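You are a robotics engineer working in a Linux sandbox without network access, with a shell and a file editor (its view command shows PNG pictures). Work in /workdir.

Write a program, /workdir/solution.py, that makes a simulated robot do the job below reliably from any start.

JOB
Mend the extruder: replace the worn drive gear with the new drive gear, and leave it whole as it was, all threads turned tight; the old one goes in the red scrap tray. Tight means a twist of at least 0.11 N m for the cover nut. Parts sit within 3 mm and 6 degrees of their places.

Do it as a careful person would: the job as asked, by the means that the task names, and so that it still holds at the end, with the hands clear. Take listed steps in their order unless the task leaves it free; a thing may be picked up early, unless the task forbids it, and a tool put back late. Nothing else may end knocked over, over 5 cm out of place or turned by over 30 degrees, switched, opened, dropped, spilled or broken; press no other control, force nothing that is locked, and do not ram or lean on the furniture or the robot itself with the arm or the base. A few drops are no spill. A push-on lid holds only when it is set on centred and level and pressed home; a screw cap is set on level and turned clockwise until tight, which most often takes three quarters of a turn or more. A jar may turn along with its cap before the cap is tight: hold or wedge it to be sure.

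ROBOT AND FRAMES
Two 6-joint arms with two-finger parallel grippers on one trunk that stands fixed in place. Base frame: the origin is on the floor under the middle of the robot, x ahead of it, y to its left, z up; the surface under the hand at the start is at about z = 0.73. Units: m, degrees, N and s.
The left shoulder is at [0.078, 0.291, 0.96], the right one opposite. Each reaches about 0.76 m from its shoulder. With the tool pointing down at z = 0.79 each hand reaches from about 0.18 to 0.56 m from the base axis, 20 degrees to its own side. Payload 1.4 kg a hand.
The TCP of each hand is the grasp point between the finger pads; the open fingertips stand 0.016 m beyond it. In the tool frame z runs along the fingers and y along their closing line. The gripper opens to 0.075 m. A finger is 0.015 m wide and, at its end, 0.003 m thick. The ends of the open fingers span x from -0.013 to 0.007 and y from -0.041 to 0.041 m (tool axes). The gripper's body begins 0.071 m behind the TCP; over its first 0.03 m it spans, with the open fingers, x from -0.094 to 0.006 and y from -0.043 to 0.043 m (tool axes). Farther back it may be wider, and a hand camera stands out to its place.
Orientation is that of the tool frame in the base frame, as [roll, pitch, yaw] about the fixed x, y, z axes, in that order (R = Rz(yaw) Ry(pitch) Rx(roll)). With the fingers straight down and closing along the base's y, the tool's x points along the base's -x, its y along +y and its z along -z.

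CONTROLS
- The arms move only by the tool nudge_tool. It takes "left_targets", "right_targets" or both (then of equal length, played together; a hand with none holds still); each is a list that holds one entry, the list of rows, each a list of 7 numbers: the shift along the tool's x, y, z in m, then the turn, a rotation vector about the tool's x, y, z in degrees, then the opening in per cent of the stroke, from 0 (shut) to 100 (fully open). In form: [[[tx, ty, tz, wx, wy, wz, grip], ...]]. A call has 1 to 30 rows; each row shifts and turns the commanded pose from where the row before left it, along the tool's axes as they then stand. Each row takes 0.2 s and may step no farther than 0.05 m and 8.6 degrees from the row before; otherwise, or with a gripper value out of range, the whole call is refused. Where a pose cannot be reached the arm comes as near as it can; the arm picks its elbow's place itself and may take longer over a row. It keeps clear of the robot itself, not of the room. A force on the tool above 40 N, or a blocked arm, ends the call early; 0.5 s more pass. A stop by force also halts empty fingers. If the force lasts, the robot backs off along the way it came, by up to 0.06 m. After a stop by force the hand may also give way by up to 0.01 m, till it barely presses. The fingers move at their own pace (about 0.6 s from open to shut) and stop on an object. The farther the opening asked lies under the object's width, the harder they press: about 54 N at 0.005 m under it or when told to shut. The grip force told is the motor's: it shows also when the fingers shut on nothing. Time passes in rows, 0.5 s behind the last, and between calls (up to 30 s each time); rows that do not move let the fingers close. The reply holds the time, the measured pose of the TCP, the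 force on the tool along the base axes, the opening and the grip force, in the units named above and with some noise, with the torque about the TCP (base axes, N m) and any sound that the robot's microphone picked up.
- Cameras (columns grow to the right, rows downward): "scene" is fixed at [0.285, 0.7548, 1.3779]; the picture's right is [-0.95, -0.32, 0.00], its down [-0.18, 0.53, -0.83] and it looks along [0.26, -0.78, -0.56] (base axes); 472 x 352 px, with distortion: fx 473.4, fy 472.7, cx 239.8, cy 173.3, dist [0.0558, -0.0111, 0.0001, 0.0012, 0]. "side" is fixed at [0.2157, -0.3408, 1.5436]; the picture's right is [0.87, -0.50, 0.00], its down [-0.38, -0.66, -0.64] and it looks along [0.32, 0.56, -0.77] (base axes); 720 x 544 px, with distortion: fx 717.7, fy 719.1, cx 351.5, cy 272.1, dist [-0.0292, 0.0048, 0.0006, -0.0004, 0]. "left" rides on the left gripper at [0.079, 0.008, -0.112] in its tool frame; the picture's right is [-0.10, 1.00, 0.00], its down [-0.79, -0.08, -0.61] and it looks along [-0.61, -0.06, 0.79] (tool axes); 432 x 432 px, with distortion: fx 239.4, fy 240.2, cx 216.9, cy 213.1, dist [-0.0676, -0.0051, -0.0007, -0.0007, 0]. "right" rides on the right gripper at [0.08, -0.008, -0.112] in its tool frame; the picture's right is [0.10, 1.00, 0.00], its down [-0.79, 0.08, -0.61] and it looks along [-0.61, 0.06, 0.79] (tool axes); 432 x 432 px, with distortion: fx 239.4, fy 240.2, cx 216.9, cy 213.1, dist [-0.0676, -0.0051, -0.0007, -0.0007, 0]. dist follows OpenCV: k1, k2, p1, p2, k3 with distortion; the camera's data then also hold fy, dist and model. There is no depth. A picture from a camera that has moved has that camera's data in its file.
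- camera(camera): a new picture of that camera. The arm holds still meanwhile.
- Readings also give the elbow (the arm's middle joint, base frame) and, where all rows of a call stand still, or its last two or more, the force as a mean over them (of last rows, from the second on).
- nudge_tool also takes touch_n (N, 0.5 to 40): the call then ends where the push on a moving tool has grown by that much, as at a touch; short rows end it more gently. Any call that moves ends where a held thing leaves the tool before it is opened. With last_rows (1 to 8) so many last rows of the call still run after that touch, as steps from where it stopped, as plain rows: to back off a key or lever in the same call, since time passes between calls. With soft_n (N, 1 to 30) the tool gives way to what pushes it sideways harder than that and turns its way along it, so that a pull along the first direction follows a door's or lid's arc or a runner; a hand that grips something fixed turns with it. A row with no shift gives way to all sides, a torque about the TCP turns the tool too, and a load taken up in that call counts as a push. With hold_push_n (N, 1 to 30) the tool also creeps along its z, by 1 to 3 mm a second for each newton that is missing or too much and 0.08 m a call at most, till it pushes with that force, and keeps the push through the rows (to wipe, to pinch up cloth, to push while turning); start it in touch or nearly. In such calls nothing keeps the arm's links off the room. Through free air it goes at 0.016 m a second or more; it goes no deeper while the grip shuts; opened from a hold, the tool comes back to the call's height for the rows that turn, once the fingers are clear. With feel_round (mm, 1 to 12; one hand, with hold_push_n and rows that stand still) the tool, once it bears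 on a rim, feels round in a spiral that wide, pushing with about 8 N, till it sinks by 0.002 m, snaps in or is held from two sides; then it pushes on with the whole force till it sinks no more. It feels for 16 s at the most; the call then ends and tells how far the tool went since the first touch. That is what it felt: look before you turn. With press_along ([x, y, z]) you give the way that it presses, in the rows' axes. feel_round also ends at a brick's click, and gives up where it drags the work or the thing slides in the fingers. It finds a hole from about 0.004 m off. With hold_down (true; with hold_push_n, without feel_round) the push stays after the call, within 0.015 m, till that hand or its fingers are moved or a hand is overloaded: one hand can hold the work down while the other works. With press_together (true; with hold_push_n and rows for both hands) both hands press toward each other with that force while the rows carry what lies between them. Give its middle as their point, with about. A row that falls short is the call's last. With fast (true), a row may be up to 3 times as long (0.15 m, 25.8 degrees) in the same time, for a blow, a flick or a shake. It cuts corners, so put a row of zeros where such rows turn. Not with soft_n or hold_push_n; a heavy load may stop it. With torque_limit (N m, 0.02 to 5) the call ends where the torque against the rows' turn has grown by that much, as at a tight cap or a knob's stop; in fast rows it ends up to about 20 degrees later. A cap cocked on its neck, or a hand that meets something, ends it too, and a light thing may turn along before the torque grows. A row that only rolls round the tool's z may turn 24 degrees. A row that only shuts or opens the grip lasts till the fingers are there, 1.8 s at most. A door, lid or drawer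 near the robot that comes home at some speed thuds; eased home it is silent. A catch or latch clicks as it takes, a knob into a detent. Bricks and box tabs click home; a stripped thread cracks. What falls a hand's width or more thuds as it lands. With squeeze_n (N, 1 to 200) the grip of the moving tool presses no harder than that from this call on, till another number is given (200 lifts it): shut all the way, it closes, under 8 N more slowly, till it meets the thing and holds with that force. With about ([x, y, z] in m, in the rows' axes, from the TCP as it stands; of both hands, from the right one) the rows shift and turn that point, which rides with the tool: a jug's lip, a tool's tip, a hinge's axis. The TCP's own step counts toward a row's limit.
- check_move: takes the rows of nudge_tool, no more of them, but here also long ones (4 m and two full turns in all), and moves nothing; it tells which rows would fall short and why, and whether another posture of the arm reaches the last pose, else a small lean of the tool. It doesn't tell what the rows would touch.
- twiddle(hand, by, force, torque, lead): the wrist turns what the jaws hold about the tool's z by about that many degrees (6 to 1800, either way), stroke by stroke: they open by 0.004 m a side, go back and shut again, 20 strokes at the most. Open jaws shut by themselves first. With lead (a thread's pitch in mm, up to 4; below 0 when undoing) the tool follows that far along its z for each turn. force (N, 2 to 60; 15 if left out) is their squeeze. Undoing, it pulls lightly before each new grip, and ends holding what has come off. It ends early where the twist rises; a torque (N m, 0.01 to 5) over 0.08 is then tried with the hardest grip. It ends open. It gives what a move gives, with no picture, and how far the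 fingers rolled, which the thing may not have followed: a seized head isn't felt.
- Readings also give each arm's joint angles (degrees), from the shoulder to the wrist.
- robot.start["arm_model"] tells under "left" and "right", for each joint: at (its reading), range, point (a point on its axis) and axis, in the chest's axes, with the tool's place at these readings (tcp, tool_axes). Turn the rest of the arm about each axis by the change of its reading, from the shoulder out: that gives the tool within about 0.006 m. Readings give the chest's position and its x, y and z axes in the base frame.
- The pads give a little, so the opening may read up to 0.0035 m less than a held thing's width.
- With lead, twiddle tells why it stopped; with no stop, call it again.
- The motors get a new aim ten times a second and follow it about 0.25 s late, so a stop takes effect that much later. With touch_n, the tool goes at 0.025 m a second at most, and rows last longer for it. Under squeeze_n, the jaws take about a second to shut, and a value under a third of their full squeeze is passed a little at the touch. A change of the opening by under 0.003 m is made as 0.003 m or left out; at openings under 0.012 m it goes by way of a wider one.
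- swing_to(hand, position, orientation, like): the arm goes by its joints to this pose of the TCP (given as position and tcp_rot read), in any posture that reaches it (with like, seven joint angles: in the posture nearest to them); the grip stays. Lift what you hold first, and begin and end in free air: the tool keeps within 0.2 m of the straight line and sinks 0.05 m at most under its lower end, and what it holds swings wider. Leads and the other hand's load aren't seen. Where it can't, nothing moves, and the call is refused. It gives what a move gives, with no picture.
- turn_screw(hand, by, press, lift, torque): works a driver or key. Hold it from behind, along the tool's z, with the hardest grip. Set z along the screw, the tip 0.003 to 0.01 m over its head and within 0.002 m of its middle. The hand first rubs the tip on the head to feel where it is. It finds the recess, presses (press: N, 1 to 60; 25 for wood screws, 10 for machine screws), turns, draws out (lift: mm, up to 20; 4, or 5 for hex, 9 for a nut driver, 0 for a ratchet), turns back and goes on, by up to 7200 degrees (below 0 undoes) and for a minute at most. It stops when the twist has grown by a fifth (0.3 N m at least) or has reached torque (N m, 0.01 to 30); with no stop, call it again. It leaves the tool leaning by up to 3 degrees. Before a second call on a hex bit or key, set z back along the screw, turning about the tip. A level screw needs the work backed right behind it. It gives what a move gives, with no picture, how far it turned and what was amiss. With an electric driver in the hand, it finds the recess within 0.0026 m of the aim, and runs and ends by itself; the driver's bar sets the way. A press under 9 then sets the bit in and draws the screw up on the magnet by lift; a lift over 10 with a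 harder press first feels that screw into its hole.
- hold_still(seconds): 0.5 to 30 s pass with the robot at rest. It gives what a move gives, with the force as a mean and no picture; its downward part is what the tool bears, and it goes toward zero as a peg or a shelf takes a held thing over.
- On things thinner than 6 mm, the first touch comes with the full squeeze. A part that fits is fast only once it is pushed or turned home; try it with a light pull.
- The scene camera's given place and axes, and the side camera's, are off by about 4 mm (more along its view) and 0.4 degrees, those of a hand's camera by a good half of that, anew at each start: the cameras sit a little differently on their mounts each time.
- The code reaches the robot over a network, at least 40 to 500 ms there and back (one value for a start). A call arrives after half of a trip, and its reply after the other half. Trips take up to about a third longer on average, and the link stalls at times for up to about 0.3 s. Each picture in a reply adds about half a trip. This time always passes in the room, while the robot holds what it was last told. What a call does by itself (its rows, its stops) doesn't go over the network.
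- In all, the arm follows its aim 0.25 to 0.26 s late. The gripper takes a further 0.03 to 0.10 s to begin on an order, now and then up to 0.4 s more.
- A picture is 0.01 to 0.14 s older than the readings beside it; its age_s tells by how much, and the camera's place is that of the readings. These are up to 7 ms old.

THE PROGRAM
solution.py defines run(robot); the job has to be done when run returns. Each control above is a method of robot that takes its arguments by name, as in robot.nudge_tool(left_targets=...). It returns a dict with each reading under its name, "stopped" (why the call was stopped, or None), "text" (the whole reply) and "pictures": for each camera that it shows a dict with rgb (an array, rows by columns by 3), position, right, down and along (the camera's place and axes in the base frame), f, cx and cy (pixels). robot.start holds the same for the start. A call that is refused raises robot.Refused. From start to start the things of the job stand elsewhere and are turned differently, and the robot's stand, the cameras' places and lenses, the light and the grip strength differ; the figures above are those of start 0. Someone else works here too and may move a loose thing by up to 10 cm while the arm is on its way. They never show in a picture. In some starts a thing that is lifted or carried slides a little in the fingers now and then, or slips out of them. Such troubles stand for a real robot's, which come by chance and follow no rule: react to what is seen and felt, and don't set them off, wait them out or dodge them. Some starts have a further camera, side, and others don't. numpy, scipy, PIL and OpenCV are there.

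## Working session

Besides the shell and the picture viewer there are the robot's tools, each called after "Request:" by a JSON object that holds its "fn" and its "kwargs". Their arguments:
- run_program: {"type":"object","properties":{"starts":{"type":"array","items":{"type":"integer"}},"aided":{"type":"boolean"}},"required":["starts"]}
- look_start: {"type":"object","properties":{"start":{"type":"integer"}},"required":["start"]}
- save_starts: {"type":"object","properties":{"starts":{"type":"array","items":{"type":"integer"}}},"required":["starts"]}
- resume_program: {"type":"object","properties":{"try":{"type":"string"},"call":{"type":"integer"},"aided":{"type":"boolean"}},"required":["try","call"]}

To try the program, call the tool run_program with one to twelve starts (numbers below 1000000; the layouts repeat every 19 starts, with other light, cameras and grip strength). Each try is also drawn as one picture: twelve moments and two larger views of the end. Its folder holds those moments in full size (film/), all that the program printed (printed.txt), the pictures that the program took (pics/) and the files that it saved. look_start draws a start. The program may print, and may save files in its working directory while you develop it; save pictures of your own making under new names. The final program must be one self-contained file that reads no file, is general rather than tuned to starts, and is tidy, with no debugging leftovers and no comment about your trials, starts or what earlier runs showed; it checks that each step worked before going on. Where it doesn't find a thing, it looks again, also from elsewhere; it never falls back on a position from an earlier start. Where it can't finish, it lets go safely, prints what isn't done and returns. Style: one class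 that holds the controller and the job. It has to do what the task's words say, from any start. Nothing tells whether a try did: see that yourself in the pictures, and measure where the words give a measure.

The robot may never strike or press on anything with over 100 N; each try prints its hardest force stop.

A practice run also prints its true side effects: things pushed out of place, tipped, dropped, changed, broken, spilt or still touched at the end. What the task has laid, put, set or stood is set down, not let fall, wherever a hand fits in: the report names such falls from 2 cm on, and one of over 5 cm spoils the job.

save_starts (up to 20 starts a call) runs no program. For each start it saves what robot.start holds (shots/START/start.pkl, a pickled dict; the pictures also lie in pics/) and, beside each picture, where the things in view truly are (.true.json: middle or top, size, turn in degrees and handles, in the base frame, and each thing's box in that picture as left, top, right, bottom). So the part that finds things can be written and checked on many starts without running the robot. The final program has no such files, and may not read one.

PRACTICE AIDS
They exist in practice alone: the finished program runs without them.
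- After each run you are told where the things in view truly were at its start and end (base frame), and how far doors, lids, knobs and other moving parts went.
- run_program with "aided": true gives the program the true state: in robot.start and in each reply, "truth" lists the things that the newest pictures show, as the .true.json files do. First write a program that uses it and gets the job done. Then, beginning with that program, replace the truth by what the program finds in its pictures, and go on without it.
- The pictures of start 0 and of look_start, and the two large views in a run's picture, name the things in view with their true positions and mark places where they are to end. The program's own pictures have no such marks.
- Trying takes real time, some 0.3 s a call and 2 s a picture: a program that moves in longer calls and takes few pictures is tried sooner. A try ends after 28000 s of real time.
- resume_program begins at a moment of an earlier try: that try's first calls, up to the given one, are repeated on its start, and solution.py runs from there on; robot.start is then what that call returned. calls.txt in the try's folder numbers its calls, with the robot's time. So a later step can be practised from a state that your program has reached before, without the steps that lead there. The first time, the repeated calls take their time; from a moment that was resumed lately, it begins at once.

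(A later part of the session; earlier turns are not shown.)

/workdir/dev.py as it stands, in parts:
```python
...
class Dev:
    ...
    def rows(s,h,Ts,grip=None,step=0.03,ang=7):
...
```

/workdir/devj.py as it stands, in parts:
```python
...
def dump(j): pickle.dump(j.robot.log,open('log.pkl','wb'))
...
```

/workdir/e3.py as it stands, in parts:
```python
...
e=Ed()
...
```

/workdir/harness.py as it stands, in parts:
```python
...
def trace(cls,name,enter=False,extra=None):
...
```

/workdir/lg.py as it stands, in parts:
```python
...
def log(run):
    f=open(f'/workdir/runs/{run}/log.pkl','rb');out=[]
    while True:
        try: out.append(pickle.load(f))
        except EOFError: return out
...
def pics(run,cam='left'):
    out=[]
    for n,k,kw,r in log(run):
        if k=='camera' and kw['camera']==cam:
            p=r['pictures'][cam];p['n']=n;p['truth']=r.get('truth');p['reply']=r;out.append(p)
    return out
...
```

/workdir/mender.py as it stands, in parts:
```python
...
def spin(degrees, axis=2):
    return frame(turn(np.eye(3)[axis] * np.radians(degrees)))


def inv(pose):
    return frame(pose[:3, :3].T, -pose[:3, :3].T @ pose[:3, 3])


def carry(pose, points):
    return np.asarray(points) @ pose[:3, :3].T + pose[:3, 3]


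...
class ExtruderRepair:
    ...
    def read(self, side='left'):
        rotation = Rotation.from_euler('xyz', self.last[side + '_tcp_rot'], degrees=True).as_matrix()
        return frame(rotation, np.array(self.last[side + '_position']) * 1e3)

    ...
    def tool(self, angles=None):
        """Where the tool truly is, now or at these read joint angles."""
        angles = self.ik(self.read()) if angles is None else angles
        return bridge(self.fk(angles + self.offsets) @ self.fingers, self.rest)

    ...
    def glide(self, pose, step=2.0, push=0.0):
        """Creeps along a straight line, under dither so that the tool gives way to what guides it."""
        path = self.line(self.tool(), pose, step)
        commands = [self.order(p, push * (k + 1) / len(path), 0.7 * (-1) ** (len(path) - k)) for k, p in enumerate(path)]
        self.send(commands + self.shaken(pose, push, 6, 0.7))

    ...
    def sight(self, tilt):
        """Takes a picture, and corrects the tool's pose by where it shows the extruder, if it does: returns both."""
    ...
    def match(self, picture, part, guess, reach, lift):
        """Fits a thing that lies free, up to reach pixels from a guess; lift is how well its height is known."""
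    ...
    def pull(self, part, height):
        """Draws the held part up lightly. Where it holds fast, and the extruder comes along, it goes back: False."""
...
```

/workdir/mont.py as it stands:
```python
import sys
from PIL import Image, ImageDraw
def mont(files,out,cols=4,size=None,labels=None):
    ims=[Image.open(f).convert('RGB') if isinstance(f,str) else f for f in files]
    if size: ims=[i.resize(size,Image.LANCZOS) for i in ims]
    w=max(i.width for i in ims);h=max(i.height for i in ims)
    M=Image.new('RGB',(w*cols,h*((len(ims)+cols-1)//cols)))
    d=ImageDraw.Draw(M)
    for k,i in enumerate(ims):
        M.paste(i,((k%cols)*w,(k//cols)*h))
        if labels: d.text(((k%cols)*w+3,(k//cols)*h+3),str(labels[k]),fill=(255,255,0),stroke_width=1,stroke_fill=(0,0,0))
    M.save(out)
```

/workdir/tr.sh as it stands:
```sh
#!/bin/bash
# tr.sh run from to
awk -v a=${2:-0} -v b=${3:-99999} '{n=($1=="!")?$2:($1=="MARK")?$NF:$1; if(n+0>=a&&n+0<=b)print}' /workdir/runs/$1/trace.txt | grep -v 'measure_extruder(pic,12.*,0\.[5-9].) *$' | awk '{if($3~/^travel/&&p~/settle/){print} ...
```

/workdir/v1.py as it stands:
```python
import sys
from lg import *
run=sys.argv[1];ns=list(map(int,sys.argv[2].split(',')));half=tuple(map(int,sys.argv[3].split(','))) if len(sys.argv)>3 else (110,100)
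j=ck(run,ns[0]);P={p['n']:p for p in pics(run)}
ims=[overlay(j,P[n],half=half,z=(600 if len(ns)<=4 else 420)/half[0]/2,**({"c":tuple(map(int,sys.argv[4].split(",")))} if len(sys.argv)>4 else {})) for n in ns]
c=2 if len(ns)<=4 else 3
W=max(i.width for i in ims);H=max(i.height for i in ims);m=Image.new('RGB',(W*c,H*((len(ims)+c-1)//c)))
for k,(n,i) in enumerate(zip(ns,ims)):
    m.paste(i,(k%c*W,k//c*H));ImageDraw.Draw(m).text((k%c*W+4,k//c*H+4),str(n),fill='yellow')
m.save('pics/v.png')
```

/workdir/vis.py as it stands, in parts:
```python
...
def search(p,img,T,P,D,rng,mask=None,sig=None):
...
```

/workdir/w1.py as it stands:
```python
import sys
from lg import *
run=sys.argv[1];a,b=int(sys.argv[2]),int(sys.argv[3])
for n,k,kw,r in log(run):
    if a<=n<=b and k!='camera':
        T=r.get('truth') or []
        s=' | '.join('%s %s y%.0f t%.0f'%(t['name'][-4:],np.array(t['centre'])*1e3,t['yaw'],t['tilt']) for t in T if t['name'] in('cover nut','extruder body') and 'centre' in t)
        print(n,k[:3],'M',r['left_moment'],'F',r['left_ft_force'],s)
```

```bash
cd /workdir; export OMP_NUM_THREADS=1; W=210 ./tr.sh 039_start57 192 216 | sed -f F.sed | grep -v follow_load; python3 w1.py 039_start57 198 216 | cut -c1-200
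```

```text
 192 531 travel(<-3.1 33.9 57.1 y10 t20>,None,True) -> <-3.5 33.7 56.7 y10 t20> w20.8 g52  part<-0.4 34.9 36.1 y-32 t0> held[ 4. 0.5 20.5] q0.89
 193 531 sight(0.20) -> (pic,True) <-1.9 33.0 56.9 y9 t20> w20.8 g52  part<0.9 33.5 36.2 y-32 t0> held[ 4.4 0. 20.5] q0.91  TRUE [528. 164. 842.]
 194 534 settle(<-2.9 34.5 41.2 y10 t20>) -> True <-3.2 33.8 41.4 y10 t20> w20.8 g52  part<-0.3 34.4 20.7 y-31 t0> held[ 4.4 0. 20.5] q0.91
 195 534 sight(0.20) -> (pic,True) <-2.3 33.1 40.3 y10 t20> w20.8 g52  part<0.8 33.8 19.4 y-31 t0> held[ 4.3 0.1 20.6] q0.91  TRUE [526. 165. 826.
 196 538 settle(<-3.0 34.4 41.3 y10 t20>) -> True <-2.6 34.0 41.2 y10 t20> w20.8 g52  part<0.4 34.6 20.4 y-31 t0> held[ 4.3 0.1 20.6] q0.91
 197 538 sight(0.20) -> (pic,True) <-5.6 34.6 43.5 y11 t19> w20.8 g52  part<-3.1 35.3 22.6 y-30 t1> held[ 4.2 0.1 20.7] q0.95  TRUE [526. 166. 827
 198 541 settle(<-3.0 34.4 41.4 y10 t20>) -> True <-1.3 33.5 43.0 y10 t20> w20.8 g52  part<1.7 34.2 22.1 y-31 t0> held[ 4.2 0.1 20.7] q0.95
 199 541 sight(0.20) -> (pic,True) <1.5 33.3 40.7 y9 t21> w20.8 g52  part<5.0 33.8 19.9 y-32 t1> held[ 4.2 0.1 20.7] q0.93  TRUE [530. 165. 827.] 
 200 545 glide(<-3.1 34.4 33.4 y10 t20>,1.50,1.00) -> <-1.7 34.5 35.2 y10 t20> w20.8 g52  part<1.6 35.0 14.3 y-31 t0> held[ 4.2 0.1 20.7] q0.93
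 200 545 drive_home(cover nut 1,9.76)
 201 545 sight(1) -> (pic,True) <-4.4 34.3 38.8 y11 t19> w20.8 g52  part<-1.7 35.2 17.8 y-30 t1> held[ 4.2 0.1 20.7] q0.85  TRUE [527. 166. 822.] 
 201 545 catch_thread(cover nut 1)
 202 549 pull(cover nut 1,7)
 203 549 sight(1) -> (pic,True) <-3.3 36.8 36.3 y-60 t20> w20.8 g52  part<-1.5 33.9 15.4 y-100 t0> held[ 4.1 0. 20.8] q0.84  TRUE [525. 161. 82
 204 552 glide(<-1.0 37.1 42.2 y-60 t20>) -> <-1.1 37.1 41.2 y-60 t20> w20.8 g52  part<0.5 34.3 20.2 y-100 t0> held[ 4.1 0. 20.8] q0.84
 205 552 sight(1) -> (pic,True) <-0.9 35.4 38.9 y-60 t20> w20.8 g52  part<0.6 32.7 17.8 y-100 t1> held[ 4.1 0.1 20.9] q0.81  TRUE [524. 162. 82
 206 555 glide(<-1.0 37.1 35.2 y-60 t20>) -> <-1.7 36.5 35.8 y-60 t20> w20.8 g52  part<0.1 33.7 14.7 y-100 t0> held[ 4.1 0.1 20.9] q0.81
 206 555 pull(cover nut 1,7) -> False 
 206 555 catch_thread(cover nut 1) -> True 
 206 555 drive_home(cover nut 1,9.76) -> True 
 206 555 let_go(seat,10)
 207 557 screw_down(cover nut 1)
 207 557 reach_seat(cover nut 1)
 208 562 travel(<-3.3 35.9 56.4 y-15 t20>,36,True) -> <-3.0 36.5 56.0 y-15 t20> w35.8 g0 
 209 562 sight(0.20) -> (pic,True) <-2.0 33.9 55.0 y-15 t20> w35.8 g0  
 210 565 settle(<-3.3 35.9 32.4 y-15 t20>) -> True <0.5 34.3 41.7 y-15 t21> w35.8 g0 
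 211 565 sight(0.20) -> (pic,True) <0.6 34.6 42.0 y-16 t22> w35.8 g0  
 212 569 settle(<-3.3 35.9 32.4 y-15 t20>) -> True <0.3 34.2 42.1 y-15 t21> w35.8 g0 
 213 569 sight(0.20) -> (pic,True) <0.8 33.5 42.6 y-15 t21> w35.8 g0  
 214 573 settle(<-3.3 35.9 32.4 y-15 t20>) -> True <0.8 33.8 42.3 y-15 t21> w35.8 g0 
 215 573 sight(0.20) -> (pic,True) <0.8 33.5 42.1 y-15 t21> w35.8 g0  
 216 577 find(cover nut 1)
 216 577 inspect(cover nut 1,[530.6 164.2 813.1])
198 nud M [-0.02, -0.03, 0.04] F [-0.4, 0.5, -0.1]  nut [530. 165. 827.] y-71 t1 |  nut [449.  95. 746.] y-122 t180 | body [525. 130. 780.] y-89 t0
200 nud M [0.01, 0.0, 0.02] F [-0.8, -0.3, 2.3]  nut [527. 166. 822.] y-70 t0 |  nut [449.  95. 746.] y-122 t180 | body [525. 130. 780.] y-89 t0
202 nud M [0.0, -0.03, 0.06] F [-1.6, 0.0, -0.1]  nut [525. 161. 822.] y-139 t1 |  nut [449.  95. 746.] y-122 t180 | body [525. 130. 780.] y-89 t0
204 nud M [-0.04, -0.05, -0.01] F [-3.3, 0.8, -0.5]  nut [524. 162. 828.] y-139 t1 |  nut [449.  95. 746.] y-122 t180 | body [525. 130. 780.] y-89 t0
206 nud M [0.01, 0.04, -0.02] F [4.3, -0.1, 0.3]  nut [524. 162. 822.] y-139 t1 |  nut [449.  95. 746.] y-122 t180 | body [525. 130. 780.] y-89 t0
207 nud M [0.01, 0.0, -0.01] F [0.1, 0.5, -0.4]  nut [523. 146. 820.] y176 t90 |  nut [449.  95. 746.] y-122 t180 | body [525. 130. 780.] y-89 t0
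208 nud M [-0.03, -0.01, 0.02] F [0.1, 0.2, 0.5]  nut [523. 146. 820.] y176 t90 |  nut [449.  95. 746.] y-122 t180 | body [525. 130. 780.] y-89 t0
210 nud M [-0.05, 0.01, 0.03] F [0.0, 0.3, 3.2]  nut [525. 146. 820.] y176 t90 |  nut [449.  95. 746.] y-122 t180 | body [525. 130. 780.] y-89 t0
212 nud M [-0.04, -0.01, 0.0] F [-0.1, 0.0, 1.7]  nut [525. 146. 820.] y176 t90 |  nut [449.  95. 746.] y-122 t180 | body [525. 130. 780.] y-89 t0
214 nud M [-0.03, 0.01, -0.01] F [-1.4, 0.2, 2.1]  nut [525. 146. 820.] y176 t90 |  nut [449.  95. 746.] y-122 t180 | body [525. 130. 780.] y-89 t0
216 nud M [-0.01, -0.03, 0.04] F [-3.8, 1.0, -0.1]  nut [542. 150. 820.] y-145 t90 |  nut [449.  95. 746.] y-122 t180 | body [525. 130. 780.] y-89 t0
```

```bash
cd /workdir; export OMP_NUM_THREADS=1; awk '$1>=193&&$1<=215' runs/039_start57/trace.txt | grep measure_ex | sed 's/  */ /g'; python3 v1.py 039_start57 195,197,199,201,203,205 110,90
```

```text
 193 531 measure_extruder(pic,12,(2,2,1.50,0.20,0.20,1)) -> (<-35.5 -55.4 169.4 y-90 t58>,0.59) 
 195 534 measure_extruder(pic,12,(2,2,1.50,0.20,0.20,1)) -> (<-35.2 -41.2 160.2 y-90 t58>,0.53) 
 197 538 measure_extruder(pic,12,(2,2,1.50,0.20,0.20,1)) -> (<-36.0 -41.8 160.5 y-89 t58>,0.53) 
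 197 538 measure_extruder(pic,12,(3,3,3,0.50,0.50,1),(-8,-4,0,4,8)) -> (<-36.9 -42.1 164.7 y-89 t57>,0.70) 
 199 541 measure_extruder(pic,12,(2,2,1.50,0.20,0.20,1)) -> (<-35.1 -44.2 157.1 y-90 t59>,0.54) 
 201 545 measure_extruder(pic,12,(2,2,1.50,1,1,1)) -> (<-35.5 -38.3 156.4 y-90 t58>,0.53) 
 201 545 measure_extruder(pic,12,(3,3,3,1.30,1.30,1),(-8,-4,0,4,8)) -> (<-36.5 -38.7 160.8 y-89 t57>,0.75) 
 203 549 measure_extruder(pic,12,(2,2,1.50,1,1,1)) -> (<-14.4 -20.5 187.5 y-139 t58>,0.59) 
 205 552 measure_extruder(pic,12,(2,2,1.50,1,1,1)) -> (<-15.2 -23.8 187.4 y-140 t57>,0.53) 
 209 562 measure_extruder(pic,12,(2,2,1.50,0.20,0.20,1)) -> (<-33.3 -46.7 179.8 y-103 t58>,0.53) 
 211 565 measure_extruder(pic,12,(2,2,1.50,0.20,0.20,1)) -> (<-33.5 -38.1 169.9 y-103 t59>,0.51) 
 211 565 measure_extruder(pic,12,(3,3,3,0.50,0.50,1),(-8,-4,0,4,8)) -> (<-33.6 -38.3 170.5 y-102 t60>,0.54) 
 213 569 measure_extruder(pic,12,(2,2,1.50,0.20,0.20,1)) -> (<-33.8 -37.7 170.1 y-103 t59>,0.51) 
 213 569 measure_extruder(pic,12,(3,3,3,0.50,0.50,1),(-8,-4,0,4,8)) -> (<-33.8 -37.8 170.2 y-103 t59>,0.52) 
 215 573 measure_extruder(pic,12,(2,2,1.50,0.20,0.20,1)) -> (<-33.4 -37.9 169.8 y-102 t59>,0.52) 
 215 573 measure_extruder(pic,12,(3,3,3,0.50,0.50,1),(-8,-4,0,4,8)) -> (<-33.3 -38.1 170.0 y-103 t59>,0.53) 
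```

View /workdir/pics/v.png

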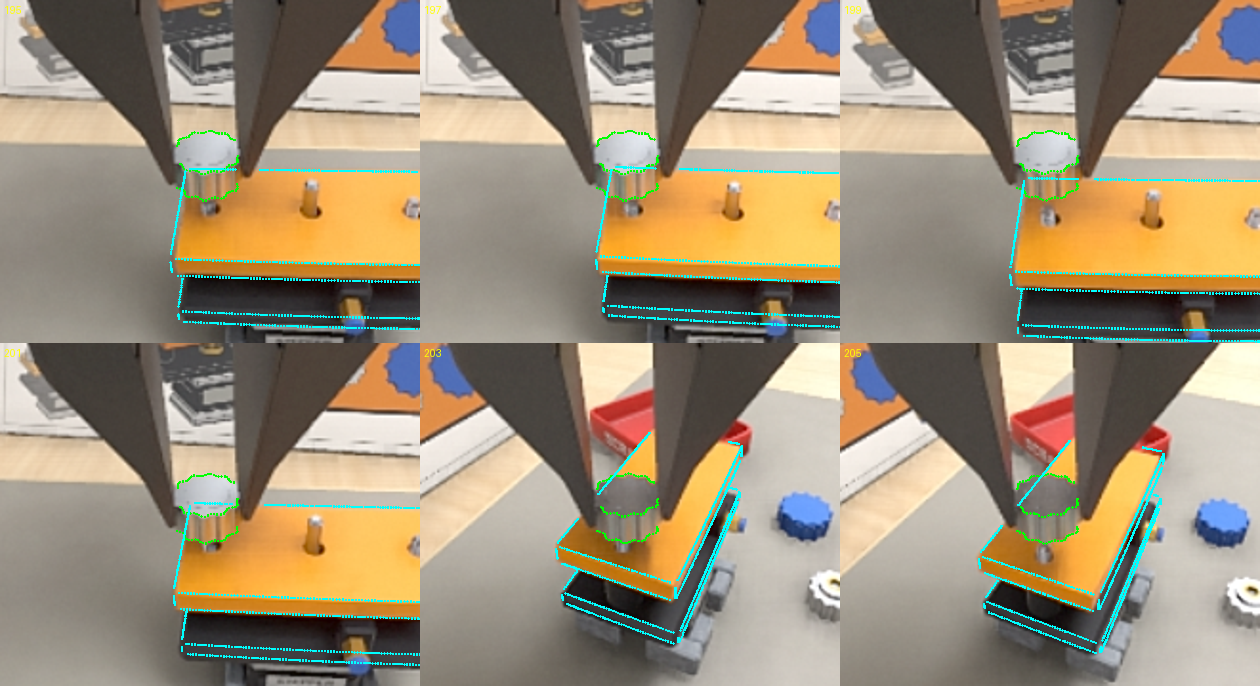

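```bash
cd /workdir; export OMP_NUM_THREADS=1 OPENBLAS_NUM_THREADS=1; cat > x3.py <<'E'
"stage 1 vs stage 2 of sight against truth, for pictures with a load"
from lg import *
from multiprocessing import Pool
import os
NM={7.5:('gear',8),22:('extruder cover',4),11.5:('cover nut',7),15.2:('feed wheel',6.5)}
def one(run):
    out=[]
    for p in pics(run):
        F=p.get('fits',[]);E=[f for f in F if f[0]=='extruder'];L=[f for f in F if f[0]=='load']
        if not E or not L or not p['truth']: continue
        r=L[0][2][0][2][0];name,h=NM[min(NM,key=lambda k:abs(k-r))]
        B=[t for t in p['truth'] if t['name']=='extruder body']
        T=[t for t in p['truth'] if t['name'].endswith(name) and 'centre' in t]
        if not B or not T: continue
        b=np.array(B[0]['centre'])*1e3+(0,0,20.3);t=min((np.array(t['centre'])*1e3 for t in T),key=lambda c:np.linalg.norm(c-b-(0,0,20)-0*c)if name!='cover nut' else 0)
        ests=[carry(inv(e[1][0])@L[0][1],(0,0,h)) for e in E]
        t=min((np.array(t['centre'])*1e3 for t in T),key=lambda c:np.linalg.norm(c-b-ests[0]))
        true=(t-b)@spin(B[0]['yaw']+90)[:3,:3]
        out.append((run,p['n'],name,dict(E[0][3])['cover'],true,[(e-true,f[1][1]) for e,f in zip(ests,E)],B[0]['tilt']))
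    return out
if __name__=='__main__':
    runs=[f.split('/')[1] for f in sorted(glob.glob('runs/03[459]_*/log.pkl'))]
    with Pool(2) as P: R=sum(P.map(one,runs,1),[])
    pickle.dump(R,open('x3.pkl','wb'))
    for name in('gear','extruder cover','cover nut','feed wheel'):
        S=[r for r in R if r[2]==name and r[6]<2];e=np.array([r[5][0][0] for r in S]);q=np.array([r[5][0][1] for r in S])
        print(name,len(S),'stage1 mean',e.mean(0),'sd',e.std(0),'q pct',np.percentile(q,[5,25,50]))
        S=[r for r in S if len(r[5])>1 and r[0]>='035']
        for r in S:
            a,b=r[5][:2]
            if b[1]>a[1] and np.linalg.norm(a[0]-b[0])>1.5: print('  ',r[0][2:],r[1],'z%.0f'%r[4][2],a[0].round(1),'%.2f'%a[1],b[0].round(1),'%.2f'%b[1])
E
python3 x3.py
```

```text
gear 452 stage1 mean [-0.38 -1.08 -0.77] sd [0.56 2.53 2.17] q pct [0.56 0.58 0.6 ]
   9_start58 410 z36 [0.1 0.9 0.4] 0.52 [0.5 4.9 5.1] 0.60
   9_start61 193 z39 [-1.6 -2.7 -1.2] 0.53 [-0.9 -1.3 -0. ] 0.56
   9_start61 205 z35 [-1.3 -0.1  0.2] 0.52 [-0.8  3.4  2.3] 0.57
extruder cover 225 stage1 mean [-0.47  0.17 -1.22] sd [0.6  1.07 1.39] q pct [0.51 0.61 0.67]
   5_start14 182 z5 [0.1 0.7 0.1] 0.48 [0.5 3.3 3.4] 0.56
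   5_start14 191 z5 [-0.4  1.   0.3] 0.50 [0.  3.6 3.6] 0.60
   5_start14 200 z5 [-0.2  0.5 -0.1] 0.49 [0.2 3.  3.1] 0.57
   5_start14 209 z5 [ 0.4  0.  -1. ] 0.49 [1.  3.8 3.8] 0.57
   5_start14 218 z5 [-0.1 -0.4 -0.8] 0.49 [0.4 2.8 3.4] 0.60
   5_start36 172 z5 [-0.2 -1.  -2.1] 0.52 [0.3 2.4 3.1] 0.72
   5_start37 178 z5 [-0.3 -0.3 -1.7] 0.50 [0.3 2.9 2.8] 0.67
   5_start37 193 z5 [-0.2  0.  -1.7] 0.52 [0.3 3.6 3.4] 0.70
   5_start37 202 z5 [-0.  -0.1 -1.3] 0.51 [0.6 3.5 3.8] 0.71
   5_start37 215 z5 [-0.3  0.7 -0.9] 0.51 [0.2 3.8 3.6] 0.72
   5_start37 226 z5 [-0.4  0.6 -1.9] 0.52 [0.1 4.  3.2] 0.73
   9_start50 198 z5 [-0.2 -0.7 -2.7] 0.49 [0.4 2.9 2.3] 0.69
   9_start54 166 z42 [-0.7 -2.  -0.4] 0.52 [-0.   1.2  1.2] 0.58
   9_start59 155 z31 [-0.6 -2.5 -1. ] 0.46 [0.4 4.  3.2] 0.58
cover nut 779 stage1 mean [-1.1  -0.61  1.39] sd [10.1  12.53  6.66] q pct [0.51 0.58 0.62]
   5_start27 93 z20 [-0.3 -0.5  0.8] 0.44 [ 1.1  0.2 -1.9] 0.58
   5_start27 228 z26 [ 0.3  0.5 -0.7] 0.52 [-1.   0.1  0.1] 0.52
   5_start37 297 z27 [-1.3  0.3  1.3] 0.53 [-2.1  0.2  3.6] 0.57
   9_start57 197 z27 [-1.4 -0.8  0. ] 0.53 [-4.9 -0.5  2.8] 0.70
   9_start57 201 z22 [-1.4 -1.4  0.5] 0.53 [-4.6 -0.7  3. ] 0.75
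   9_start58 38 z14 [-3.1  1.2  3.9] 0.53 [0.5 0.6 0.4] 0.54
feed wheel 364 stage1 mean [ 0.   -0.57 -0.2 ] sd [1.2  0.98 1.63] q pct [0.46 0.53 0.57]
   5_start28 311 z18 [ 1.7 -1.8 -1.7] 0.53 [-1.6 -0.6  0.6] 0.62
   5_start31 283 z53 [ 0.1 -1.6 -2.2] 0.45 [-1.1 -0.3 -1.5] 0.63
   5_start33 301 z21 [ 0.6 -0.6 -0.8] 0.49 [ 0.6 -1.9 -3. ] 0.54
   5_start33 305 z18 [ 0.4 -0.9  1. ] 0.45 [ 0.8 -2.1 -1.4] 0.57
   5_start33 306 z19 [ 0.4 -0.9  0.1] 0.47 [ 2.3 -2.9 -3.8] 0.49
   5_start33 308 z18 [ 2.6 -1.5  0.1] 0.48 [-0.1 -1.1  0.6] 0.67
   9_start52 22 z18 [-0.8  0.6  1.2] 0.50 [ 3.  -0.8 -1. ] 0.54
   9_start54 391 z32 [ 0.3 -2.3 -2.5] 0.39 [-0.7 -1.3 -1. ] 0.61
   9_start54 395 z28 [-2.4 -1.1  0.4] 0.44 [-0.9 -1.5 -0.3] 0.52
   9_start54 399 z33 [-0.4 -0.4 -0.8] 0.42 [-1.   0.7  0.5] 0.59
   9_start54 412 z18 [ 2.4 -0.4  0.4] 0.47 [ 2.4 -1.2 -1.2] 0.55
   9_start60 412 z18 [ 0.3 -0.7  0.5] 0.52 [0.3 0.8 0.7] 0.59
```

```bash
cd /workdir; export OMP_NUM_THREADS=1 OPENBLAS_NUM_THREADS=1; cat > x4.py <<'E'
"pull test: z measure vs across-the-view measure"
from lg import *
from multiprocessing import Pool
import re
def one(run):
    L=open(f'runs/{run}/trace.txt').read().split('\n');P={p['n']:p for p in pics(run)};out=[]
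    for i,l in enumerate(L):
        m=re.match(r'\s*(\d+).*pull\((.*),(\d+)\)$',l)
        if not m: continue
        S=[k for k in L[i+1:i+24] if 'sight(' in k][:2];res=next((k for k in L[i+1:i+28] if 'pull(' in k),'')
        if len(S)<2 or '->' not in res: continue
        try:
            pl=[np.array(re.search(r'part<(\S+) (\S+) (\S+) ',k).groups(),float) for k in S]
            tr=[np.array([x.split() for x in re.findall(r'(?:TRUE|body) \[([^\]]*)\]',k)],float) for k in S]
            true=(tr[1][0]-tr[1][1]-tr[0][0]+tr[0][1])[2];tilt=S[1].split()[-1]
        except Exception as e: continue
        p=P[int(S[1].split()[0])];e=max((f for f in p['fits'] if f[0]=='extruder'),key=lambda f:f[1][1]);ray=pl[1]+(0,0,7)-inv(e[1][0])[:3,3];ray/=np.linalg.norm(ray)
        u=np.array([0,0,1.])-ray*ray[2];d=pl[1]-pl[0]
        out.append((run,int(m[1]),m[2][-5:],int(m[3]),true,tilt,d[2],d@u/u[2],'True' in res))
    return out
if __name__=='__main__':
    runs=[f.split('/')[1] for f in sorted(glob.glob('runs/03[0-9]_*/log.pkl'))]
    with Pool(2) as P: R=sum(P.map(one,runs,1),[])
    pickle.dump(R,open('x4.pkl','wb'))
    for h in sorted({r[3] for r in R}):
        for res in(True,False):
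            S=[r for r in R if r[3]==h and r[8]==res]
            if S:
                print(h,res,len(S),'z',np.percentile([r[6] for r in S],[0,5,50,95,100]),'across',np.percentile([r[7] for r in S],[0,5,50,95,100]))
    for r in R:
        if (r[6]>.4*r[3])!=(r[7]>.4*r[3]) or abs(r[7]-.4*r[3])<1.2 or abs(r[6]-.4*r[3])<1.0: print(r[:6],'%.1f %.1f'%r[6:8],r[8])
E
python3 x4.py
```

```text
multiprocessing.pool.RemoteTraceback: 
"""
Traceback (most recent call last):
  File "/workdir/x4.py", line 6, in one
    L=open(f'runs/{run}/trace.txt').read().split('\n');P={p['n']:p for p in pics(run)};out=[]
      ~~~~^^^^^^^^^^^^^^^^^^^^^^^^^
FileNotFoundError: [Errno 2] No such file or directory: 'runs/030_start1/trace.txt'
"""

The above exception was the direct cause of the following exception:

Traceback (most recent call last):
  File "/workdir/x4.py", line 23, in <module>
    with Pool(2) as P: R=sum(P.map(one,runs,1),[])
                             ~~~~~^^^^^^^^^^^^
FileNotFoundError: [Errno 2] No such file or directory: 'runs/030_start1/trace.txt'
```

```bash
cd /workdir; export OMP_NUM_THREADS=1 OPENBLAS_NUM_THREADS=1; sed -i 's#03\[0-9\]_\*/log.pkl#03[1-9]_*/trace.txt#' x4.py; python3 x4.py
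```

```text
5 True 2 z [3.7  3.83 5.   6.17 6.3 ] across [1.49 1.68 3.36 5.03 5.22]
5 False 37 z [-3.4 -0.9  0.1  0.7  0.9] across [-1.55 -0.89  0.09  0.63  0.87]
7 True 25 z [3.   3.14 6.7  9.06 9.4 ] across [ 2.38  2.54  6.62  9.68 10.82]
7 False 80 z [-1.7  -1.01  0.3   1.1   2.4 ] across [-3.08 -1.58  0.12  1.38  4.07]
9 True 94 z [ 3.8   5.66  8.6  11.73 17.2 ] across [ 3.43  4.31  7.91 11.38 19.18]
9 False 13 z [-0.7  -0.4   0.4   1.58  2.3 ] across [-0.92 -0.75 -0.11  1.47  2.29]
16 True 48 z [12.3  12.97 15.9  18.43 18.7 ] across [12.65 12.95 15.86 19.46 20.16]
('031_start13', 253, 'nut 2', 7, np.float64(4.0), 't0') 3.7 3.9 True
('031_start13', 277, 'nut 2', 7, np.float64(0.0), 't0') 0.9 1.9 False
('031_start14', 97, 'nut 2', 9, np.float64(7.0), 't0') 6.1 4.7 True
('031_start7', 231, 'nut 2', 7, np.float64(0.0), 't1') 3.0 2.4 True
('031_start8', 370, 'wheel', 5, np.float64(0.0), 't0') 0.7 0.9 False
('034_start23', 302, 'nut 2', 7, np.float64(3.0), 't0') 3.0 2.4 True
('034_start28', 102, 'nut 2', 9, np.float64(6.0), 't0') 5.6 3.7 True
('034_start3', 244, 'nut 2', 7, np.float64(0.0), 't0') 0.2 3.6 False
('034_start3', 320, 'wheel', 5, np.float64(0.0), 't0') 0.6 0.8 False
('034_start31', 53, 'nut 1', 9, np.float64(5.0), 't0') 4.8 3.4 True
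('034_start32', 102, 'nut 2', 9, np.float64(7.0), 't0') 3.8 5.3 True
('034_start32', 218, 'nut 1', 7, np.float64(1.0), 't1') 1.0 1.8 False
('034_start35', 103, 'nut 2', 9, np.float64(6.0), 't0') 5.7 3.8 True
('035_start14', 89, 'nut 2', 9, np.float64(6.0), 't0') 6.1 4.3 True
('035_start31', 87, 'nut 2', 9, np.float64(6.0), 't0') 5.2 4.3 True
('035_start33', 305, 'wheel', 5, np.float64(-1.0), 't0') 3.7 1.5 True
('039_start53', 50, 'nut 1', 9, np.float64(5.0), 't0') 5.7 4.3 True
('039_start54', 318, 'nut 2', 7, np.float64(4.0), 't0') 4.3 3.1 True
('039_start57', 202, 'nut 1', 7, np.float64(6.0), 't0') 2.4 4.1 False
('039_start59', 84, 'nut 2', 9, np.float64(7.0), 't0') 6.3 4.0 True
('039_start61', 325, 'nut 2', 7, np.float64(4.0), 't0') 4.6 3.4 True
```

```bash
cd /workdir; export OMP_NUM_THREADS=1 OPENBLAS_NUM_THREADS=1; python3 - <<'E'
s=open('x4.py').read()
s=s.replace("out.append((run,int(m[1]),m[2][-5:],int(m[3]),true,tilt,d[2],d@u/u[2],'True' in res))",
"""j=ck(run,int(m[1])+1);j.rest=np.zeros(6);a,b=(carry(j.tool(P[int(k.split()[0])]['joints']),(6,0,14)) for k in S);mv=(b-a)@j.extruder[:3,:3]
        out.append((run,int(m[1]),m[2][-5:],int(m[3]),true,tilt,d[2],d@u/u[2],'True' in res,d,mv,ray))""")
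s=s[:s.index("    for h in sorted")]
open('x4.py','w').write(s)
E
python3 x4.py; python3 - <<'E'
import pickle,numpy as np
np.set_printoptions(precision=2,suppress=True,linewidth=200)
R=[r for r in pickle.load(open('/workdir/x4.pkl','rb')) if r[3]<16]
free=np.array([r[4]>=3 for r in R]);print(len(R),free.sum(),[ (r[0],r[1],r[4]) for r in R if 1.5<r[4]<3 or r[4]<-1.5])
for k in(0,.3,.5,.7,.85,1):
    v=[]
    for r in R:
        d,mv,ray=r[9:12];W=np.eye(3)-k*np.outer(ray,ray);mvv=mv if mv[2]>.3*r[3] else np.array([0,0,.3*r[3]])
        v.append(d@W@mvv/(mvv@W@mvv))
    v=np.array(v);print(k,'free',np.sort(v[free])[:6],'fast',np.sort(v[~free])[-6:])
print('moved z fast',np.sort([r[10][2]/r[3] for r,f in zip(R,free) if not f])[[0,5,20,60,-20,-1]],'free',np.sort([r[10][2]/r[3] for r,f in zip(R,free) if f])[[0,5,20,60,-1]])
E
```

```text
251 121 [('031_start3', 112, np.float64(2.0))]
0 free [0.28 0.36 0.53 0.74 0.76 0.77] fast [0.57 0.57 0.6  0.71 1.43 2.47]
0.3 free [0.28 0.41 0.59 0.74 0.74 0.75] fast [0.52 0.54 0.55 0.64 1.37 2.14]
0.5 free [0.27 0.46 0.63 0.7  0.72 0.75] fast [0.52 0.57 0.59 0.62 1.32 1.88]
0.7 free [0.27 0.51 0.65 0.69 0.69 0.72] fast [0.53 0.53 0.69 0.69 1.26 1.57]
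0.85 free [0.27 0.56 0.61 0.66 0.67 0.71] fast [0.56 0.58 0.77 0.78 1.2  1.31]
1 free [0.27 0.56 0.61 0.62 0.63 0.64] fast [0.65 0.85 0.9  0.99 1.13 3.23]
moved z fast [-0.01  0.01  0.06  0.11  0.19  0.4 ] free [0.29 0.66 0.75 0.94 1.97]
```

```bash
cd /workdir; python3 - <<'E'
import pickle,numpy as np
np.set_printoptions(precision=2,suppress=True,linewidth=200)
R=[r for r in pickle.load(open('/workdir/x4.pkl','rb'))]
free=np.array([r[4]>=3 for r in R])
k=np.array([r[10][2]/r[3] for r in R]);z=np.array([r[6]/r[3] for r in R])
for r,a,b,f in zip(R,k,z,free):
    if (f and a<.68) or (not f and a>.24): print(r[0],r[1],r[2],r[3],'true',r[4],r[5],'kin %.2f z %.2f'%(a,b))
for w in(0,.3,.5,.7,1):
    v=w*k+(1-w)*z;print(w,np.sort(v[free])[:5],np.sort(v[~free])[-5:])
v=np.minimum(k,z+.25);print(np.sort(v[free])[:5],np.sort(v[~free])[-5:])
E
```

```text
031_start18 236 nut 2 7 true 0.0 t0 kin 0.30 z 0.09
031_start5 228 nut 2 7 true 0.0 t1 kin 0.26 z -0.04
031_start8 74 nut 1 9 true 4.0 t0 kin 0.29 z 0.26
034_start15 58 nut 1 9 true 6.0 t0 kin 0.61 z 0.72
034_start23 302 nut 2 7 true 3.0 t0 kin 0.57 z 0.43
034_start28 102 nut 2 9 true 6.0 t0 kin 0.64 z 0.62
034_start3 244 nut 2 7 true 0.0 t0 kin 0.40 z 0.03
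034_start31 53 nut 1 9 true 5.0 t0 kin 0.61 z 0.53
034_start35 103 nut 2 9 true 6.0 t0 kin 0.68 z 0.63
035_start14 89 nut 2 9 true 6.0 t0 kin 0.67 z 0.68
035_start31 87 nut 2 9 true 6.0 t0 kin 0.66 z 0.58
039_start53 50 nut 1 9 true 5.0 t0 kin 0.66 z 0.63
039_start54 330 nut 2 7 true 1.0 t1 kin 0.27 z 0.13
0 [0.26 0.34 0.42 0.43 0.53] [0.17 0.18 0.21 0.43 0.74]
0.3 [0.27 0.47 0.51 0.53 0.56] [0.17 0.17 0.19 0.36 0.56]
0.5 [0.27 0.5  0.57 0.6  0.62] [0.19 0.2  0.21 0.32 0.45]
0.7 [0.28 0.53 0.59 0.64 0.64] [0.23 0.23 0.27 0.29 0.33]
1 [0.29 0.57 0.61 0.61 0.64] [0.23 0.26 0.27 0.3  0.4 ]
[0.29 0.57 0.59 0.61 0.61] [0.22 0.23 0.27 0.28 0.3 ]
```

```bash
cd /workdir; cat > x5.py <<'E'
import glob,re,numpy as np
np.set_printoptions(precision=1,suppress=True,linewidth=200)
H={'new gear':8,'cover':4,'feed wheel':6.5,'cover nut':7};rows={}
for f in sorted(glob.glob('runs/03[1-9]_*/trace.txt')):
    L=open(f).read().split('\n')
    for i,l in enumerate(L):
        m=re.search(r'(drive_home|press_home)\((new gear|cover nut|cover|feed wheel)[^)]*\)$',l)
        if not m: continue
        s=next((k for k in range(i+1,min(i+12,len(L))) if 'sight(' in L[k]),None)
        if s is None: continue
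        g=next((k for k in range(s,i-4,-1) if 'glide(' in L[k]),None)
        t=re.findall(r'(?:TRUE|body) \[([^\]]*)\]',L[s])
        if g is None or len(t)<2: continue
        z=lambda k:float(re.search(r'part<(\S+) (\S+) (\S+) ',L[k])[3]);hz=lambda k:np.array(re.search(r'held\[([^\]]*)\]',L[k])[1].split(),float)
        dh=hz(s)-hz(g);felt=z(g)-dh[2]*.93-dh[0]*.36
        rows.setdefault((m[1],m[2]),[]).append((float(t[0].split()[2])-float(t[1].split()[2])-20.3-H[m[2]],felt,z(s)))
for k,v in rows.items():
    v=np.array(v);v=v[np.abs(v[:,0]-v[:,2])<15];print(k,len(v))
    for n,e in(('felt',v[:,1]-v[:,0]),('seen',v[:,2]-v[:,0]),('mean',v[:,1:].mean(1)-v[:,0])): print('   ',n,np.percentile(e,[0,5,50,95,100]))
    if k[1]=='feed wheel': print('   ',' '.join('%.0f/%.1f'%(a,(b+c)/2) for a,b,c in v))
E
python3 x5.py
```

```text
('drive_home', 'new gear') 141
    felt [-6.  -5.5 -0.5  2.6  4.3]
    seen [-5.5 -4.9 -0.3  2.1  4.4]
    mean [-5.6 -5.1 -0.4  2.1  4.4]
('drive_home', 'cover') 69
    felt [-4.3 -3.3 -1.2  0.7  4.2]
    seen [-3.7 -3.1 -0.9  1.9  3.2]
    mean [-4.  -3.2 -1.1  1.2  3.7]
('drive_home', 'cover nut') 105
    felt [-7.6 -2.6  1.4  3.2  4.4]
    seen [-7.4 -3.2  1.   3.5  3.9]
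    mean [-7.5 -2.8  1.2  3.2  3.8]
('drive_home', 'feed wheel') 60
    felt [-8.4 -6.2 -0.5  0.6  5.5]
    seen [-5.7 -3.6 -0.4  0.8  1.3]
    mean [-6.9 -4.9 -0.5  0.7  3.1]
    21/22.0 13/13.2 21/21.3 14/13.7 16/15.0 22/20.4 13/12.8 14/13.6 21/20.8 13/13.3 13/13.0 13/13.6 13/11.7 21/20.6 14/13.6 15/15.0 13/12.9 14/13.0 14/13.2 14/13.7 22/15.3 21/15.0 21/16.1 21/16.3 14/14.8 21/19.7 13/12.8 21/21.2 13/13.3 13/12.5 22/20.8 13/12.9 13/13.3 21/20.4 13/13.5 14/13.8 22/20.3 13/13.2 13/13.5 14/14.3 14/13.9 14/12.5 12/15.3 21/21.5 22/21.5 14/14.5 14/14.9 16/15.2 13/12.5 21/20.2 14/13.3 22/21.1 22/20.6 22/21.9 22/21.3 13/13.1 13/14.1 21/21.2 14/13.7 14/13.6
('press_home', 'feed wheel') 42
    felt [-7.6 -6.7  0.4  1.9  4.4]
    seen [-8.8 -6.   0.4  1.3  1.7]
    mean [-8.2 -6.3  0.4  1.7  2.8]
    11/12.1 12/11.9 11/11.6 11/11.4 11/11.7 11/11.7 11/11.8 11/12.5 12/11.6 11/11.6 11/11.7 11/11.9 11/11.6 11/11.5 11/11.6 21/13.0 21/14.8 22/15.6 21/16.4 11/12.9 12/11.7 12/12.4 12/10.9 11/11.7 11/11.6 11/12.4 11/11.8 11/11.8 11/11.8 11/12.8 12/12.3 11/10.9 11/14.0 11/12.4 11/13.0 11/11.2 11/11.2 11/11.9 11/11.9 12/12.6 12/12.2 12/12.1
```

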